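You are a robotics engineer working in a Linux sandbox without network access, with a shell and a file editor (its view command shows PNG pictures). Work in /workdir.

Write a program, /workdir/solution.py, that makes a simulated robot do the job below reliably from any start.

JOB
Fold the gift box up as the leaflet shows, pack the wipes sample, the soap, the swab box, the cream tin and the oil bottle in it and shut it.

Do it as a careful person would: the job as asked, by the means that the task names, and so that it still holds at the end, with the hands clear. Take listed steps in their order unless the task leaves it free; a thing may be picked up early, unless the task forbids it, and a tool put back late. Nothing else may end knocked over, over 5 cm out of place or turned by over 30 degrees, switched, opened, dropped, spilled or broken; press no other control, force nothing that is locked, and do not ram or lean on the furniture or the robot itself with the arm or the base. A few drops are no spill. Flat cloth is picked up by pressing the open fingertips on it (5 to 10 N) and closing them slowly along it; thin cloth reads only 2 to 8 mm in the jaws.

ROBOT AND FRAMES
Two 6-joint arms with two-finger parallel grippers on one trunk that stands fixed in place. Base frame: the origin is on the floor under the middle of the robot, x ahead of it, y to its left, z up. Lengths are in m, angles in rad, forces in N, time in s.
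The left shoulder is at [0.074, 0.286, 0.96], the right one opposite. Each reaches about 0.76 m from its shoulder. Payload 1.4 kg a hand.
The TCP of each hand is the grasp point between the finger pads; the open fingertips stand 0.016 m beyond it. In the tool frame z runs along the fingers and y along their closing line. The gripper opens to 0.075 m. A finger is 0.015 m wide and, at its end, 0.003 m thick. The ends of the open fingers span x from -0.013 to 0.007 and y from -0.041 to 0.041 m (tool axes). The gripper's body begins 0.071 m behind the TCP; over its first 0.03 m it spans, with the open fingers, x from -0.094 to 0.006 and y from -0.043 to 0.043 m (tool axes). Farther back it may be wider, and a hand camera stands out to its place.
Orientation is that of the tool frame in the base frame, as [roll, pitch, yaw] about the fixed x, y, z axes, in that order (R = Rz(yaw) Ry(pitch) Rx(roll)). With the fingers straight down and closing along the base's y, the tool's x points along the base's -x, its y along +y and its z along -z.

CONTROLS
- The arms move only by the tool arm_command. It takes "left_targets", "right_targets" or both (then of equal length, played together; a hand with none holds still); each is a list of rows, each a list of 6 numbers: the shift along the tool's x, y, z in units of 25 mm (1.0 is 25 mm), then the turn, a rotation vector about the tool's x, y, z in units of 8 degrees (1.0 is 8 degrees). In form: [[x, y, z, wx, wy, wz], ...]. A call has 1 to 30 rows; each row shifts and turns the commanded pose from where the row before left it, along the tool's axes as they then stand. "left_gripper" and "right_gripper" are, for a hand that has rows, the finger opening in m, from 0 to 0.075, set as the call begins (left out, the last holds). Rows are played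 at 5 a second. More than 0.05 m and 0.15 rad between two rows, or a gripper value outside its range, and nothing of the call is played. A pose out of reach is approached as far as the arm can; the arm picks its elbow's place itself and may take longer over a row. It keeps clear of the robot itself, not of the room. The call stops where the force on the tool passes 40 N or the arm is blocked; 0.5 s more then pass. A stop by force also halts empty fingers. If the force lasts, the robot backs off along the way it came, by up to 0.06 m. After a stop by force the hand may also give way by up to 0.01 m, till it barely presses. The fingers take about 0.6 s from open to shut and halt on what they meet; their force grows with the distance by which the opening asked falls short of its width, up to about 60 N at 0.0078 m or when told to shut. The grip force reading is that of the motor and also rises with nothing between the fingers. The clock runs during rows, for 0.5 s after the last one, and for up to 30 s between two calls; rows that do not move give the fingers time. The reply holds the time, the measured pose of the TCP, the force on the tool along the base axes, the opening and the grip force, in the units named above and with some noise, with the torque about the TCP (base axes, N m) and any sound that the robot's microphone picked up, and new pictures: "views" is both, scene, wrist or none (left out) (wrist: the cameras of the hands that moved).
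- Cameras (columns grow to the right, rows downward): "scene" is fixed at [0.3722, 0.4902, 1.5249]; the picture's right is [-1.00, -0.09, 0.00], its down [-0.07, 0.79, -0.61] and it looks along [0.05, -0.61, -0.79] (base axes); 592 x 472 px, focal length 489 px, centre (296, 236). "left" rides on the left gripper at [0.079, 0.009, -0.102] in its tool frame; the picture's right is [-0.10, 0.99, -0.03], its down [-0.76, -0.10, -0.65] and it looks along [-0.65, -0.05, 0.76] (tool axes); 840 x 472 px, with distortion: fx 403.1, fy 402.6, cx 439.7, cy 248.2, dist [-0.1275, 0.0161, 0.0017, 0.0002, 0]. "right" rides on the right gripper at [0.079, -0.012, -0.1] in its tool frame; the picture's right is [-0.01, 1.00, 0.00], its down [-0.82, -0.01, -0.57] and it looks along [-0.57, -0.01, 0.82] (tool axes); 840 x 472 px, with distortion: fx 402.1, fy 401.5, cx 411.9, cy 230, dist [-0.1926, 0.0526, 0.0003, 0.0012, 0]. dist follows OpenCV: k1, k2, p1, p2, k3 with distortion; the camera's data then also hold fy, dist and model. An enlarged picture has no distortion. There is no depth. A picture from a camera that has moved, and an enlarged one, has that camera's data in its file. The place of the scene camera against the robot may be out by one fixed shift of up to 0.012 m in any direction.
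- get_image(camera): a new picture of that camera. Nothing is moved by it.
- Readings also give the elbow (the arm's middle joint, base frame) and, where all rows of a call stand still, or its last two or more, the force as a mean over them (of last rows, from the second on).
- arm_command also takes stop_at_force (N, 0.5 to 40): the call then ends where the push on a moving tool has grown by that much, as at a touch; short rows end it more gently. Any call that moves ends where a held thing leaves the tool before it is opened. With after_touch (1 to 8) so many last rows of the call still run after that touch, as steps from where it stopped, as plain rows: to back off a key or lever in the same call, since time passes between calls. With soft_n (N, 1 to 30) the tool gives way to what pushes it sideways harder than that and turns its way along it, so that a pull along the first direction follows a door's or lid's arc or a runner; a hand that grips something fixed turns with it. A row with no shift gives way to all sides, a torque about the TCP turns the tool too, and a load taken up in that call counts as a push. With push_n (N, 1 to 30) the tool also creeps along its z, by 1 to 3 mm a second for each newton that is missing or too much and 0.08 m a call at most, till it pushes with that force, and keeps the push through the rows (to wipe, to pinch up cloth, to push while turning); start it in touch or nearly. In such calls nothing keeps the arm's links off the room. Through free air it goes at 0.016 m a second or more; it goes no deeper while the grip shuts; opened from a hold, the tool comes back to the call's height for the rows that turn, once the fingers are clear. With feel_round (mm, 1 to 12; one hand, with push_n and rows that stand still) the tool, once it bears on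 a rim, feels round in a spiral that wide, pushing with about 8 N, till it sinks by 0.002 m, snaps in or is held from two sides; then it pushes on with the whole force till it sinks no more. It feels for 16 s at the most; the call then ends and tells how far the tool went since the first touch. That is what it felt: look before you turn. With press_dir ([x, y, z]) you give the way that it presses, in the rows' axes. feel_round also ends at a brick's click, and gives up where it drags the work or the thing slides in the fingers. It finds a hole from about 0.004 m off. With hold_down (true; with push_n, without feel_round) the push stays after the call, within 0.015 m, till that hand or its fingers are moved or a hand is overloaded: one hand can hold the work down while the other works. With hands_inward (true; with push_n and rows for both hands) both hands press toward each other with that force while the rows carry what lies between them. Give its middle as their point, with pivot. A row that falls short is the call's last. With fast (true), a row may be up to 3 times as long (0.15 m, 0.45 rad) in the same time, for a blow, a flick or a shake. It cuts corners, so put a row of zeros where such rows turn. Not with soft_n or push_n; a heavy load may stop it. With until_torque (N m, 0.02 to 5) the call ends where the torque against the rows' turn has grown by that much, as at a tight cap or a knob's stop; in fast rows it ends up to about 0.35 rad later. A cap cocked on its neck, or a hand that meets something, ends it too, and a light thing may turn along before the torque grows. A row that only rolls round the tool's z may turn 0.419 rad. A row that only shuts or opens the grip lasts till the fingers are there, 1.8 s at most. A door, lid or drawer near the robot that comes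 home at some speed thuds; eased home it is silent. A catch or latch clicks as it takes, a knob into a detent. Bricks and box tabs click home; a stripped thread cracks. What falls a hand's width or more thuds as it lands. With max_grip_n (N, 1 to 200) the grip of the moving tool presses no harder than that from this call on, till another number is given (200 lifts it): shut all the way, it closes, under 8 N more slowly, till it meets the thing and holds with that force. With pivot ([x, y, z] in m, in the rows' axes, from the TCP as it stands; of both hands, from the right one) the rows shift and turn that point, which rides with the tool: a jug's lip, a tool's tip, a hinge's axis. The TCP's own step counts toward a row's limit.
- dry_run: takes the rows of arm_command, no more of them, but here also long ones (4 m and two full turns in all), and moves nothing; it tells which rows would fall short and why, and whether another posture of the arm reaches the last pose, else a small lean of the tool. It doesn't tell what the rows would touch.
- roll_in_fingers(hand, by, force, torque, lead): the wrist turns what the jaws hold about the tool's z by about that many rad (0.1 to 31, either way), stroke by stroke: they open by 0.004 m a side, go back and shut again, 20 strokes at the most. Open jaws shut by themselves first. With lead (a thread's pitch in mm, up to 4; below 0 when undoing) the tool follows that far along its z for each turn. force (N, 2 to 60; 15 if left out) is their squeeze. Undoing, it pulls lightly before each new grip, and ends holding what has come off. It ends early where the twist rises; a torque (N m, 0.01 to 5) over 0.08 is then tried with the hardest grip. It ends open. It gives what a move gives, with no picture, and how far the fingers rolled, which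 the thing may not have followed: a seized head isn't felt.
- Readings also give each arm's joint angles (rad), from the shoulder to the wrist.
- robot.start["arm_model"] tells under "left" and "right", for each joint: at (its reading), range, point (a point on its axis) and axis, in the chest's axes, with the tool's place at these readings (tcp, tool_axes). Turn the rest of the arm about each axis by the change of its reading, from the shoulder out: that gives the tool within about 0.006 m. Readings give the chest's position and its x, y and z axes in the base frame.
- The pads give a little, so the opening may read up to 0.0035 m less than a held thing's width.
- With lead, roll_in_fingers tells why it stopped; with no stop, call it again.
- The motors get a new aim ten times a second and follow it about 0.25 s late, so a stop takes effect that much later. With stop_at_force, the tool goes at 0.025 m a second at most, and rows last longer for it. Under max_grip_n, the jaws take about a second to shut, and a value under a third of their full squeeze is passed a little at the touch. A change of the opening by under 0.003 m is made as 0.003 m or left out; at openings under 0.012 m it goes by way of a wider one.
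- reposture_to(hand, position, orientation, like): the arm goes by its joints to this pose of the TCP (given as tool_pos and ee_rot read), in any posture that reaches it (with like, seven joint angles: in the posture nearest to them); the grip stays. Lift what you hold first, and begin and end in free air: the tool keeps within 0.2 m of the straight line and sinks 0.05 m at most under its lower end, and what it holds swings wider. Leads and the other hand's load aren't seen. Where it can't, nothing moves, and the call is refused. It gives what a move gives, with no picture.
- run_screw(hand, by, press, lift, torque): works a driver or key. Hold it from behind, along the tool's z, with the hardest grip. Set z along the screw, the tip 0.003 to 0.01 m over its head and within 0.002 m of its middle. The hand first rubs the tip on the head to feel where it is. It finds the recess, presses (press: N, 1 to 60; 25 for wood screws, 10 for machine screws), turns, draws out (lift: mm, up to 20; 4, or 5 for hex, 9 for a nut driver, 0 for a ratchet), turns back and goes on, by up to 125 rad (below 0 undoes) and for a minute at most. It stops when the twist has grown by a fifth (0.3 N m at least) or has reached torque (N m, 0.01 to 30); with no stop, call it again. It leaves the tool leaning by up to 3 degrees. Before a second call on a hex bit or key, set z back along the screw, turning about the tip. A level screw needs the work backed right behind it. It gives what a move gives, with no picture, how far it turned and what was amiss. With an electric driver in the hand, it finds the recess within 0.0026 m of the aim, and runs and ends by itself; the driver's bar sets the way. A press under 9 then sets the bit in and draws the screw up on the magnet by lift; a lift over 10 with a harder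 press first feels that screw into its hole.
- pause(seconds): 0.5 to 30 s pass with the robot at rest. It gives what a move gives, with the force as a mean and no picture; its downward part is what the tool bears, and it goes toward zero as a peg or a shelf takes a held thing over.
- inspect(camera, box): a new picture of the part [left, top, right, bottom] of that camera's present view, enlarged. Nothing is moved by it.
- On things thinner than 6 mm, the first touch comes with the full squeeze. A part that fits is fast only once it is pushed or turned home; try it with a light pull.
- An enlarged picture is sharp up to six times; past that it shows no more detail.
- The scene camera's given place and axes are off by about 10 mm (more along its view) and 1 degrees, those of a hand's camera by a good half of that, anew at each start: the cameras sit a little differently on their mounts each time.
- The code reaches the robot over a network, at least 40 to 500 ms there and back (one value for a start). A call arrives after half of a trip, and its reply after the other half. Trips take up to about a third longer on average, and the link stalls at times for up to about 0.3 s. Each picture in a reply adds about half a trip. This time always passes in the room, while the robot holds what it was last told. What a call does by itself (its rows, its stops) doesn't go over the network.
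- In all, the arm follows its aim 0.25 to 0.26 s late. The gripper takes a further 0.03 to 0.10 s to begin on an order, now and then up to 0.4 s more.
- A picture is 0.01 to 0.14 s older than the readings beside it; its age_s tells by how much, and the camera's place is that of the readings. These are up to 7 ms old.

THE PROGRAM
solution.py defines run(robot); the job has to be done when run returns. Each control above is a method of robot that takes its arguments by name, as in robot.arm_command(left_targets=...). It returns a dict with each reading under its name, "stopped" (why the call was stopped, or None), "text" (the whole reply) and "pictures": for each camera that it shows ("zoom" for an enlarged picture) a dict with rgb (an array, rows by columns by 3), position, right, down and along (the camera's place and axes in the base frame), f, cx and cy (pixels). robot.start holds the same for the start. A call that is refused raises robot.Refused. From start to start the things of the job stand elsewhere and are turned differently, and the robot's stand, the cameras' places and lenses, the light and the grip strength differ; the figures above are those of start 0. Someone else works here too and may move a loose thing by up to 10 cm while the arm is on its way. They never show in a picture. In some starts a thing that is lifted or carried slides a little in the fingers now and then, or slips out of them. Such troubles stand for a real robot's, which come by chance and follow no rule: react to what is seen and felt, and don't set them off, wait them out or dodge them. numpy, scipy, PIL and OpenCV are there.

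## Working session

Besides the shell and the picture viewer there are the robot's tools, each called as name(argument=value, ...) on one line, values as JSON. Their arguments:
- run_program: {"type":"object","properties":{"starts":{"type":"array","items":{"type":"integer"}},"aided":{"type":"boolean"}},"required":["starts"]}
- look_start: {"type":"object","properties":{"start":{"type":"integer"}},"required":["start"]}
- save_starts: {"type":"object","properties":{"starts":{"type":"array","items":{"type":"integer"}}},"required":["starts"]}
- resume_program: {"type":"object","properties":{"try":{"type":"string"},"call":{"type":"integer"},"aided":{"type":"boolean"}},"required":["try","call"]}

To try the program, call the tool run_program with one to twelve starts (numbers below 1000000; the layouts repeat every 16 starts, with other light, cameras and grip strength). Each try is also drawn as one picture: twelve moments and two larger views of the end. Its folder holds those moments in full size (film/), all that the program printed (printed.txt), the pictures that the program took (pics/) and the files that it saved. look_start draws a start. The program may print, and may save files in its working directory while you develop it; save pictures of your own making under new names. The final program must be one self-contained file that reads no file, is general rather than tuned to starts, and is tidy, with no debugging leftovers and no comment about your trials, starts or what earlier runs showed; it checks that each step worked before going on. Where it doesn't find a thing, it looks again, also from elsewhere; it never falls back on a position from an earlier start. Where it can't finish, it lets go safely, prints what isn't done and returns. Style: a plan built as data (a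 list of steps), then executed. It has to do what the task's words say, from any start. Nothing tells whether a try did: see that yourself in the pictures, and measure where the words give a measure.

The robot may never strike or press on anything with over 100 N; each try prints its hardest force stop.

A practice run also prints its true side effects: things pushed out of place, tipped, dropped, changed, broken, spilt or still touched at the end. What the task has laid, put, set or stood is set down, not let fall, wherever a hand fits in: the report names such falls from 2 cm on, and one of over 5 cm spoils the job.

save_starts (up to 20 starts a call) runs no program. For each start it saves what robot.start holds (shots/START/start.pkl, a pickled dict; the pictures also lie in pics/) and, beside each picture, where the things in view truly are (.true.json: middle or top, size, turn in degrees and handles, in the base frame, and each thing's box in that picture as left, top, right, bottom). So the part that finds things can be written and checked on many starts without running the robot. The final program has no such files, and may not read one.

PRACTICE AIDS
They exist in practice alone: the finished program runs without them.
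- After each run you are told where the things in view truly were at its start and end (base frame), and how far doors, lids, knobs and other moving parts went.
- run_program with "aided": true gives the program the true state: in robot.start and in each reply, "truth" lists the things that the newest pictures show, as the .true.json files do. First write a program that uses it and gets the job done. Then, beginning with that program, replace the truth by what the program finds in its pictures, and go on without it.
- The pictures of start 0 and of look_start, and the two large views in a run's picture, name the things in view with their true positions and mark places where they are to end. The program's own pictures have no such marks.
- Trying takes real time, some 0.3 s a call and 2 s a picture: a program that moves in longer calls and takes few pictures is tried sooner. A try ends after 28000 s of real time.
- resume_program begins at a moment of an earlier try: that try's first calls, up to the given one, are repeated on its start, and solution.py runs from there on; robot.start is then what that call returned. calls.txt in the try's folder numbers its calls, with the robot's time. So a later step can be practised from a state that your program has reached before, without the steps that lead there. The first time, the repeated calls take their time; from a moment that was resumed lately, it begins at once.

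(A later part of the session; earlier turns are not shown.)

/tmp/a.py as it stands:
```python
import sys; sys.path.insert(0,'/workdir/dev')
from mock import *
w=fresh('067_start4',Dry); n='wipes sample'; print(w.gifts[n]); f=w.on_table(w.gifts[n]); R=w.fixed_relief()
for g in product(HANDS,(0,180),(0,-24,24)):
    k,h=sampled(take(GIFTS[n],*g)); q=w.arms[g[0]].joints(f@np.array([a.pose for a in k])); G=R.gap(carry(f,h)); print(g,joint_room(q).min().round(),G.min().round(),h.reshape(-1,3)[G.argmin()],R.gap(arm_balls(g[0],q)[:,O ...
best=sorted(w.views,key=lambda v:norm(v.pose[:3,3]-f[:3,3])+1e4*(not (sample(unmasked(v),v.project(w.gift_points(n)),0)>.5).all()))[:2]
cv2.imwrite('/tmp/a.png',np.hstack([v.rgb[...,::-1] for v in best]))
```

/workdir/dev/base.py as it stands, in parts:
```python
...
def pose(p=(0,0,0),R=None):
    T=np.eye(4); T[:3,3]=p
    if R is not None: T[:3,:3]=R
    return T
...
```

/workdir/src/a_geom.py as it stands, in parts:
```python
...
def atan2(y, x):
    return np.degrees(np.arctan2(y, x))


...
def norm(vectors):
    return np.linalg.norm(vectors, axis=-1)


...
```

View /tmp/a.png

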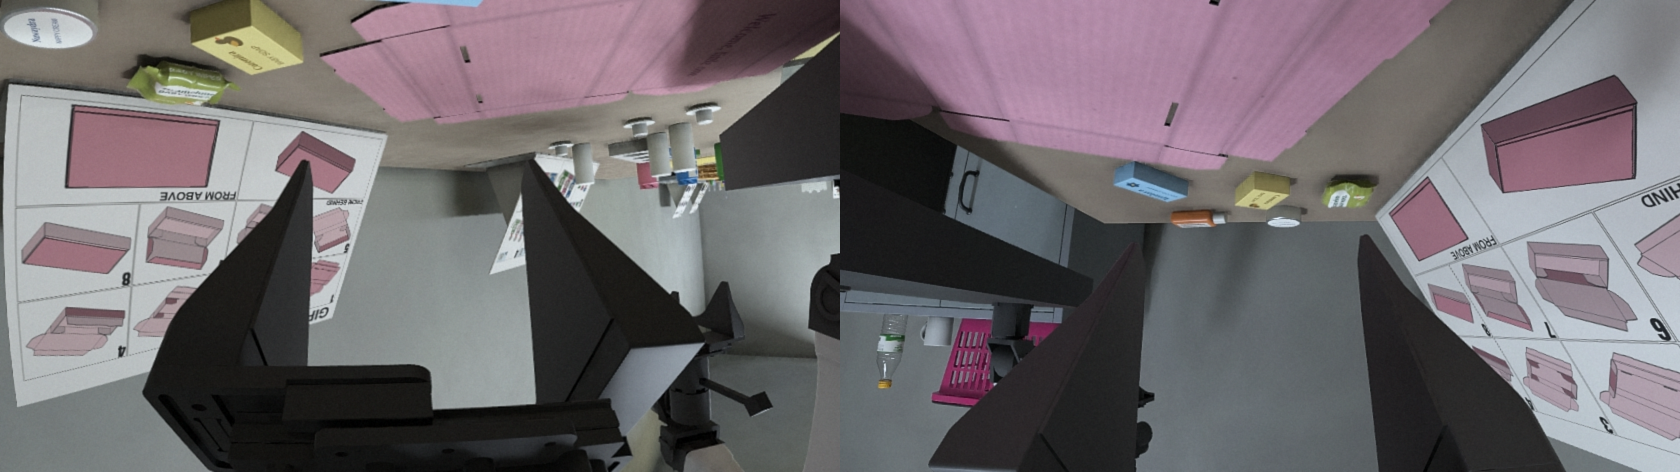

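```bash
cd /workdir && cat >> /tmp/a.py <<'E'
v=best[0]; K=np.array([[v.focal[0],0,v.centre[0]],[0,v.focal[1],v.centre[1]],[0,0,1]])
u=cv2.undistortPointsIter(np.array([[(8,84),(388,133),(18,405),(333,318)]],float),K,v.distortion,None,None,(3,50,1e-6))[:,0]; d=np.c_[u,np.ones(4)]@v.pose[:3,:3].T; e=v.pose[:3,3]
B=e+d[:2]*((w.table-e[2])/d[:2,2:]); n=(B[1]-B[0])/norm(B[1]-B[0])
for i in (0,1): T=e+d[2+i]*((B[i]-e)@n/(d[2+i]@n)); print(B[i],T-B[i],atan2(norm((T-B[i])[:2]),(T-B[i])[2]))
E
python /tmp/a.py | tail -2
```

```text
[643.  -31.  729.4] [175.3  29.6 278.1] 32.584618071298976
[570.8 395.8 729.4] [153.   25.9 272.8] 29.63687238749305
```

```bash
cd /workdir; ls; wc -l src/*.py dev/*.py
```

```text
dev
old
pics
runs
shots
solution.py
src
start0
   108 src/a_geom.py
   188 src/b_arm.py
   118 src/c_box.py
   176 src/d_view.py
   166 src/e_room.py
    75 src/eg_gifts.py
   363 src/f_ops.py
   146 src/g_job.py
   164 src/gg_watch.py
   300 src/h_plan.py
   128 src/i_steps.py
    19 dev/a14.py
    21 dev/a14b.py
    19 dev/a14c.py
    23 dev/a14d.py
   110 dev/base.py
    29 dev/box.py
     8 dev/calls.py
    15 dev/feas.py
    37 dev/fit.py
   128 dev/harness.py
    39 dev/mock.py
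   130 dev/ops.py
    22 dev/showmap.py
  1952 dev/sol.py
    19 dev/top.py
    69 dev/work.py
    11 dev/zooms.py
  4583 total
```

```bash
cd /workdir; cat src/a_geom.py src/b_arm.py src/c_box.py
```

```text
"""Folds the gift box, packs the five gifts into it and shuts it.

Lengths are in mm, angles in degrees, forces in N and moments in N mm. Poses are 4 x 4 matrices;
most functions also take stacks of them.
"""
import re
from contextlib import suppress
from dataclasses import dataclass, replace
from functools import partial
from itertools import groupby, product

import cv2
import numpy as np
from scipy.optimize import least_squares
from scipy.sparse import csr_matrix
from scipy.sparse.csgraph import dijkstra
from scipy.spatial.transform import Rotation

HANDS = ('left', 'right')
SPINS, ALL_SPINS = (0, 180), (0, 90, 180, 270)
OTHER = {'left': 'right', 'right': 'left'}


class Mishap(Exception):
    """A step went wrong, and may be tried again."""


# ---------------------------------------------------------------- poses

def at(x=0., y=0., z=0.):
    pose = np.tile(np.eye(4), np.broadcast(x, y, z).shape + (1, 1))
    pose[..., 0, 3], pose[..., 1, 3], pose[..., 2, 3] = x, y, z
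    return pose


def cos(angle):
    return np.cos(np.radians(angle))


def sin(angle):
    return np.sin(np.radians(angle))


def atan2(y, x):
    return np.degrees(np.arctan2(y, x))


def wrap(angle):
    return (angle + 180) % 360 - 180


def turn(axis, angle):
    i, j = (axis + 1) % 3, (axis + 2) % 3
    pose = np.tile(np.eye(4), np.shape(angle) + (1, 1))
    pose[..., i, i] = pose[..., j, j] = cos(angle)
    pose[..., j, i] = sin(angle)
    pose[..., i, j] = -pose[..., j, i]
    return pose


def rx(angle):
    return turn(0, angle)


def ry(angle):
    return turn(1, angle)


def rz(angle):
    return turn(2, angle)


def inv(pose):
    return np.linalg.inv(pose)


def norm(vectors):
    return np.linalg.norm(vectors, axis=-1)


def carry(pose, points):
    """The points (n x 3) as the pose places them."""
    return np.asarray(points, float) @ np.swapaxes(pose[..., :3, :3], -1, -2) + pose[..., None, :3, 3]


def from_vector(vector):
    """The pose given by a shift and a rotation vector."""
    pose = at(*vector[:3])
    pose[:3, :3] = cv2.Rodrigues(np.radians(vector[3:]))[0]
    return pose


def to_vector(pose):
    return np.concatenate([pose[..., :3, 3], Rotation.from_matrix(pose[..., :3, :3]).as_rotvec(degrees=True)], -1)


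def place_of(pose):
    """The x, y and yaw of a pose on the table."""
    return np.r_[pose[:2, 3], atan2(pose[1, 0], pose[0, 0])]


def blend(start, end, share):
    return start @ from_vector(to_vector(inv(start) @ end) * share)


def in_batches(function, stack):
    """The function's values for a tall stack, worked out in little memory."""
    return np.concatenate([function(stack[first:first + 500]) for first in range(0, len(stack), 500)] + [[]])
# ---------------------------------------------------------------- arms
# The hand's frame has its origin between the fingertips, z up the fingers, x along their closing
# line and y toward the camera.

TOOL_TO_HAND = at(z=16) @ rx(180) @ rz(-90)
WRIST_TO_HAND = at(166.3, 0, -44) @ ry(90) @ TOOL_TO_HAND
LINKS = [(at(), 2), (at(20), 1), (at(z=264), 1), (at(245, 0, 60), 1), (at(74), 2), (at(), 0)]
SHOULDER = {'left': at(60, 300, 960), 'right': at(60, -300, 960)}
JOINT_RANGE = np.array([[-148, -88, -68, -88, -88, -118], [148, 118, 85, 88, 88, 118]])
JOINT_STIFFNESS = np.radians([70e3, 70e3, 65e3, 12e3, 10.5e3, 10e3])
HAND_BALLS = np.array([[0, 0, 6], [0, -20, 41], [0, -44, 81], [0, -44, 116], [0, -44, 156], [0, 85, 124], [0, 40, 124]])
WRIST_BALLS = np.array([[74, 0, 0], [100, 0, -45], [70, 0, 50], [45, 0, 5]])
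BALL_RADII = np.array([14, 27, 50, 47, 35, 20, 15] + [40, 30, 48, 54] + [55, 49, 44, 44] + [45, 45, 45, 55])
OF_HAND, OF_FOREARM, OF_UPPER_ARM = slice(0, 10), slice(9, 15), slice(15, 19)
TRUNK = np.array([160, 440, 852])


def arm_frames(hand, joints):
    """The frame after each joint, then that of the hand."""
    frames = [SHOULDER[hand]]
    for i, (link, axis) in enumerate(LINKS):
        frames.append(frames[-1] @ link @ turn(axis, joints[..., i]))
    return frames[1:] + [frames[-1] @ WRIST_TO_HAND]


def hand_pose(hand, joints):
    return arm_frames(hand, joints)[-1]


def joints_for(hand, pose):
    """Inverse kinematics. For a pose out of reach the elbow is given past its stretched angle."""
    wrist = inv(SHOULDER[hand]) @ pose @ inv(WRIST_TO_HAND)
    swing = atan2(wrist[..., 1, 3], wrist[..., 0, 3])
    wrist = rz(-swing) @ wrist
    pitch = wrap(atan2(-wrist[..., 2, 0], wrist[..., 0, 0]) - 90) + 90
    yaw = np.degrees(np.arcsin(np.clip(wrist[..., 1, 0], -1, 1)))
    roll = atan2(-wrist[..., 1, 2], wrist[..., 1, 1])
    out, up = wrist[..., 0, 3] - 20 - 74 * cos(pitch), wrist[..., 2, 3] + 74 * sin(pitch)
    forearm = np.hypot(245, 60)
    stretch = (out ** 2 + up ** 2 - 264 ** 2 - forearm ** 2) / (2 * 264 * forearm)
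    bend = np.degrees(np.arccos(np.clip(stretch, -1, 1))) - 100 * np.maximum(stretch - 1, 0)
    shoulder = atan2(out, up) - atan2(forearm * sin(bend), 264 + forearm * cos(bend))
    elbow = bend - atan2(245, 60)
    return np.stack([swing, shoulder, elbow, pitch - shoulder - elbow, yaw, roll], -1)


def joint_room(joints):
    """Degrees left to the nearest joint stop, or to a nearly stretched elbow."""
    to_stop = np.minimum(joints - JOINT_RANGE[0], JOINT_RANGE[1] - joints).min(-1)
    return np.minimum(to_stop, (joints[..., 2] + 62) / 2)


def strained(hand, joints, force, moment):
    """The aims at which the soft joints, standing at these angles, exert this load at the fingertips."""
    frames = arm_frames(hand, joints)
    torques = [(frame[..., :3, axis] * (moment + np.cross(frames[-1][..., :3, 3] - frame[..., :3, 3], force))).sum(-1)
               for frame, (_, axis) in zip(frames, LINKS)]
    return joints + np.stack(torques, -1) / JOINT_STIFFNESS


def arm_balls(hand, joints):
    """Middles of the balls that enclose the hand, the forearm and the upper arm."""
    frames = arm_frames(hand, joints)
    forearm = carry(frames[2], [[245 * share, 0, 60 * min(1, 4 * share)] for share in (1, .75, .5, .25)])
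    upper_arm = carry(frames[1], [[0, 0, z] for z in (264, 176, 88, 0)])
    return np.concatenate([carry(frames[-1], HAND_BALLS), carry(frames[3], WRIST_BALLS), forearm, upper_arm], -2)


def arms_apart(balls, others, own=slice(None), theirs=slice(None)):
    gaps = norm(balls[..., own, None, :] - others[..., None, theirs, :]) - BALL_RADII[own, None] - BALL_RADII[theirs]
    return gaps.min((-1, -2))


def trunk_room(balls):
    """The least gap between the hand and the trunk, the mast behind the shoulders or its own arm."""
    hand = balls[..., OF_HAND, :]
    beyond = np.stack([hand[..., 0], np.abs(hand[..., 1]), hand[..., 2]], -1) - TRUNK
    to_trunk = norm(np.maximum(beyond, 0)) + np.minimum(beyond.max(-1), 0)
    gaps = np.minimum(to_trunk, hand[..., 0] - 10) - BALL_RADII[OF_HAND]
    return np.minimum(gaps.min(-1), arms_apart(balls, balls, OF_HAND, OF_UPPER_ARM))


class Arm:
    """Tells how an arm truly stands for a reading, and what to command for a true pose."""

    ERROR_SPREAD = np.array([1, 1, 1, 3, 3, 1] + [6, 6, 6, .4, .4, .4] + [5, 5, 5, .7, .7, .7])

    def __init__(self, hand):
        self.hand = hand
        self.errors = np.zeros(18)

    def mount(self):
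        return SHOULDER[self.hand] @ from_vector(self.errors[6:12]) @ inv(SHOULDER[self.hand])

    def true_pose(self, read):
        return self.mount() @ hand_pose(self.hand, joints_for(self.hand, read) + self.errors[:6])

    def true_camera(self, read, camera):
        return self.true_pose(read) @ inv(read) @ camera @ from_vector(self.errors[12:])

    def joints(self, pose):
        return joints_for(self.hand, inv(self.mount()) @ pose) - self.errors[:6]

    def command(self, pose, force, moment):
        """The pose to command so that the soft arm comes to this pose, exerting this load."""
        joints = strained(self.hand, self.joints(pose), force, moment)
        return hand_pose(self.hand, np.clip(joints, *(JOINT_RANGE * .995)))


def read_pose(reply, hand):
    tool = at(*np.multiply(reply[hand + '_tool_pos'], 1000))
    tool[:3, :3] = Rotation.from_euler('xyz', reply[hand + '_ee_rot']).as_matrix()
    return tool @ TOOL_TO_HAND


def grip_of(hand, opening, squeeze=200):
    return {} if opening is None else {hand + '_gripper': min(opening, 75) / 1000, 'max_grip_n': squeeze}


class Driver:
    """Sends paths to the robot and keeps track of what it was last told."""

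    def __init__(self, robot):
        self.robot = robot
        self.reply = robot.start
        self.commanded = {hand: self.read(hand) for hand in HANDS}
        self.adrift = set()
        self.clicks = 0

    def read(self, hand):
        return read_pose(self.reply, hand)

    def opening(self, hand):
        return self.reply[hand + '_opening'] * 1000

    def joints(self, hand):
        return joints_for(hand, self.commanded[hand])

    def rows_through(self, hand, poses, stride=40, swing=8):
        """The path through the poses, cut into rows of at most that shift and turn."""
        rows, last = [], self.commanded[hand]
        for pose in poses:
            step = to_vector(inv(last) @ pose)
            count = int(max(norm(step[:3]) / stride, norm(step[3:]) / swing)) + 1
            rows += [blend(last, pose, (i + 1) / count) for i in range(count)]
            last = pose
        return rows

    def play(self, paths, loosely=False, **grip):
        """Plays the rows of one hand or of both. `loosely`, what the fingers hold may slip out of them."""
        count = max(map(len, paths.values()))
        paths = {hand: [rows[i * len(rows) // count] for i in range(count)] for hand, rows in paths.items()}
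        targets = {}
        for hand, rows in paths.items():
            tools = np.array([self.commanded[hand], *rows[:30]]) @ inv(TOOL_TO_HAND)
            targets[hand + '_targets'] = (to_vector(inv(tools[:-1]) @ tools[1:]) / [25, 25, 25, 8, 8, 8]).tolist()
        try:
            self.reply = self.robot.arm_command(**targets, **grip)
        except self.robot.Refused as refusal:
            raise Mishap(f'a move was refused ({refusal})') from None
        self.clicks += str(self.reply.get('heard')).count('click')
        self.commanded.update({hand: rows[:30][-1] for hand, rows in paths.items()})
        why = self.reply['stopped'] or ''.join(key for key in self.reply if 'out of reach' in key)
        if why:
            meant = dict(self.commanded)
            for hand in HANDS if self.reply['stopped'] else paths:
                self.commanded[hand] = self.read(hand)
                self.adrift.add(hand)
            slip = re.search(r'row (\d+).*left the tool', why)
            if not (slip and loosely):
                raise Mishap(f'a move ended early ({why})')
            left = {hand: paths.get(hand, [])[max(int(slip[1]), 1) - 1:] or [meant[hand]] for hand in HANDS}
            self.play({hand: self.rows_through(hand, rows, 20) for hand, rows in left.items()}, loosely, **grip)
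        elif count > 30:
            self.play({hand: rows[30:] for hand, rows in paths.items()}, loosely)

    def anchor(self, hand):
        """After a stop the commanded pose is known only roughly; in free air this makes it exact again."""
        if hand in self.adrift:
            tool = self.commanded[hand] @ inv(TOOL_TO_HAND)
            with suppress(self.robot.Refused):
                self.reply = self.robot.reposture_to(
                    hand=hand, position=(tool[:3, 3] / 1000).tolist(), like=self.reply[hand + '_joint angles'],
                    orientation=Rotation.from_matrix(tool[:3, :3]).as_euler('xyz').tolist())
                self.adrift.remove(hand)

    def wait(self, seconds):
        self.reply = self.robot.pause(seconds=seconds)
# ---------------------------------------------------------------- the box
# The box's frame lies on the table under the middle of its floor, with x to the box's right and y
# toward the lid. A panel's outline is given as it lies in the flat blank.

HALF_BOARD = 1.5


@dataclass
class Panel:
    parent: str
    hinge: tuple
    heading: float
    outline: np.ndarray


def mirrored(half):
    return np.array(half + [(-x, y) for x, y in reversed(half)], float)


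def make_panels():
    panels = {
        'floor': Panel(None, (0, 0), 0, mirrored([(121.5, -64), (121.5, 64)])),
        'front wall': Panel('floor', (0, -64), -90, mirrored([(123, -109.1), (123, -64)])),
        'wall top': Panel('front wall', (0, -109.1), -90, mirrored([(118.5, -115.9), (118.8, -109.1)])),
        'inner wall': Panel('wall top', (0, -115.9), -90, mirrored([(115.9, -157.6), (118.5, -115.9)])),
        'back wall': Panel('floor', (0, 64), 90, mirrored([(121.6, 64), (121.6, 109.2)])),
        'lid': Panel('back wall', (0, 109.2), 90, mirrored([(117.8, 109.2), (117.8, 227.2)])),
        'flap': Panel('lid', (0, 227.2), 90, mirrored([(112.4, 227.2), (100.7, 263.2)])),
    }
    for side, sign in (('left', -1), ('right', 1)):
        for name, parent, (x, y), heading, outline in (
                ('side', 'floor', (121.5, 0), 90 - 90 * sign,
                 [(121.5, -60.7), (166.6, -60.7), (166.6, 60.7), (121.5, 60.7)]),
                ('front ear', side + ' side', (144.8, -60.7), -90,
                 [(124.9, -60.7), (124.9, -118.3), (154.7, -118.3), (164.7, -98.3), (164.7, -60.7)]),
                ('back ear', side + ' side', (144.8, 60.7), 90,
                 [(124.9, 60.7), (164.8, 60.7), (164.8, 92.4), (155.2, 112.3), (124.9, 112.3)]),
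                ('wing', 'lid', (117, 181), 90 - 90 * sign,
                 [(117.8, 114.9), (124.9, 116.5), (132.1, 121.4), (142.7, 133.7), (154.1, 156), (154.1, 205.8),
                  (117.8, 220.2)])):
            panels[f'{side} {name}'] = Panel(parent, (sign * x, y), heading, (np.array(outline) * [sign, 1])[::sign])
    return panels


PANELS = make_panels()
FLAT = {name: 0. for name in PANELS if name != 'floor'}
BLANK = mirrored([
    (49.5, -157.6), (51.4, -160.4), (82.8, -160.4), (84.4, -157.6), (115.9, -157.6), (118.5, -118.3), (154.7, -118.3),
    (164.7, -98.3), (164.7, -60.7), (166.6, -60.7), (166.6, 60.7), (164.8, 60.7), (164.8, 92.4), (155.2, 112.3),
    (118, 112.3), (117.8, 114.9), (124.9, 116.5), (132.1, 121.4), (142.7, 133.7), (154.1, 156), (154.1, 205.8),
    (117.8, 220.2), (117.8, 227.2), (112.4, 227.2), (100.7, 263.2)])
FLAT_CREASE = {name: at(*panel.hinge) @ rz(panel.heading) for name, panel in PANELS.items()}
FROM_CREASE = {name: inv(pose) for name, pose in FLAT_CREASE.items()}


def panel_frames(angles):
    """For each panel, the pose that takes its flat outline to the middle of the folded board."""
    frames = {'floor': at(z=HALF_BOARD)}
    for name in FLAT:
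        frames[name] = frames[PANELS[name].parent] @ FLAT_CREASE[name] @ ry(-angles[name]) @ FROM_CREASE[name]
    return frames


def crease(name, angles=FLAT):
    """The frame on the middle of a panel's crease: x out along its parent, z to the inside.

    The panel folds by ry(-angle), and a hand leans outward by ry(lean).
    """
    return panel_frames(angles)[PANELS[name].parent] @ FLAT_CREASE[name]


def along_edges(outline, spacing, margin):
    """Points on an outline, and its outward normals there."""
    points, normals = [], []
    for start, end in zip(outline, np.roll(outline, -1, 0)):
        length = norm(end - start)
        if length > 2.5 * margin:
            dx, dy = (end - start) / length
            for run in np.linspace(margin, length - margin, int(length / spacing) + 2):
                points.append([start[0] + dx * run, start[1] + dy * run, 0])
                normals.append([dy, -dx, 0])
    return np.array(points), np.array(normals)


def bounds(outline):
    """For each edge of a convex outline, the row that gives with (x, y, 1) how far a point lies outside it."""
    edges = np.roll(outline, -1, 0) - outline
    normals = np.c_[edges[:, 1], -edges[:, 0]] / norm(edges)[:, None]
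    return np.c_[normals, -(outline * normals).sum(1)]


def spread_over(outline, spacing):
    grid = np.array(list(product(range(-170, 170, spacing), range(-160, 270, spacing), [0])))
    return np.r_[along_edges(outline, spacing, .1)[0], grid[((grid + [0, 0, 1]) @ bounds(outline).T < -4).all(1)]]


PANEL_BOUNDS = np.float32([np.resize(bounds(panel.outline), (7, 3)) for panel in PANELS.values()])
PANEL_POINTS = {name: spread_over(panel.outline, 14) for name, panel in PANELS.items()}


def box_points(angles, names=PANELS):
    frames = panel_frames(angles)
    return np.concatenate([carry(frames[name], PANEL_POINTS[name]) for name in names])


def behind_panels(eye, points, frames):
    """Which of the points the panels, placed by their frames, hide from the eye."""
    local = carry(inv(np.array([frames[name] for name in PANELS])), np.r_[[eye], points]).astype(np.float32)
    eye, local = local[:, :1], local[:, 1:]
    panels, rays = np.nonzero(local[..., 2] * np.sign(eye[..., 2]) < -2)
    eye, local = eye[panels, 0], local[panels, rays]
    cross = local + (eye - local) * (local[:, 2:] / (local[:, 2:] - eye[:, 2:])) + np.float32([0, 0, 1])
    inside = (np.einsum('nij,nj->ni', PANEL_BOUNDS[panels], cross) < 0).all(1)
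    return np.bincount(rays[inside], minlength=len(points)) > 0


def hangs_on(name, root):
    return name is not None and (name == root or hangs_on(PANELS[name].parent, root))
```

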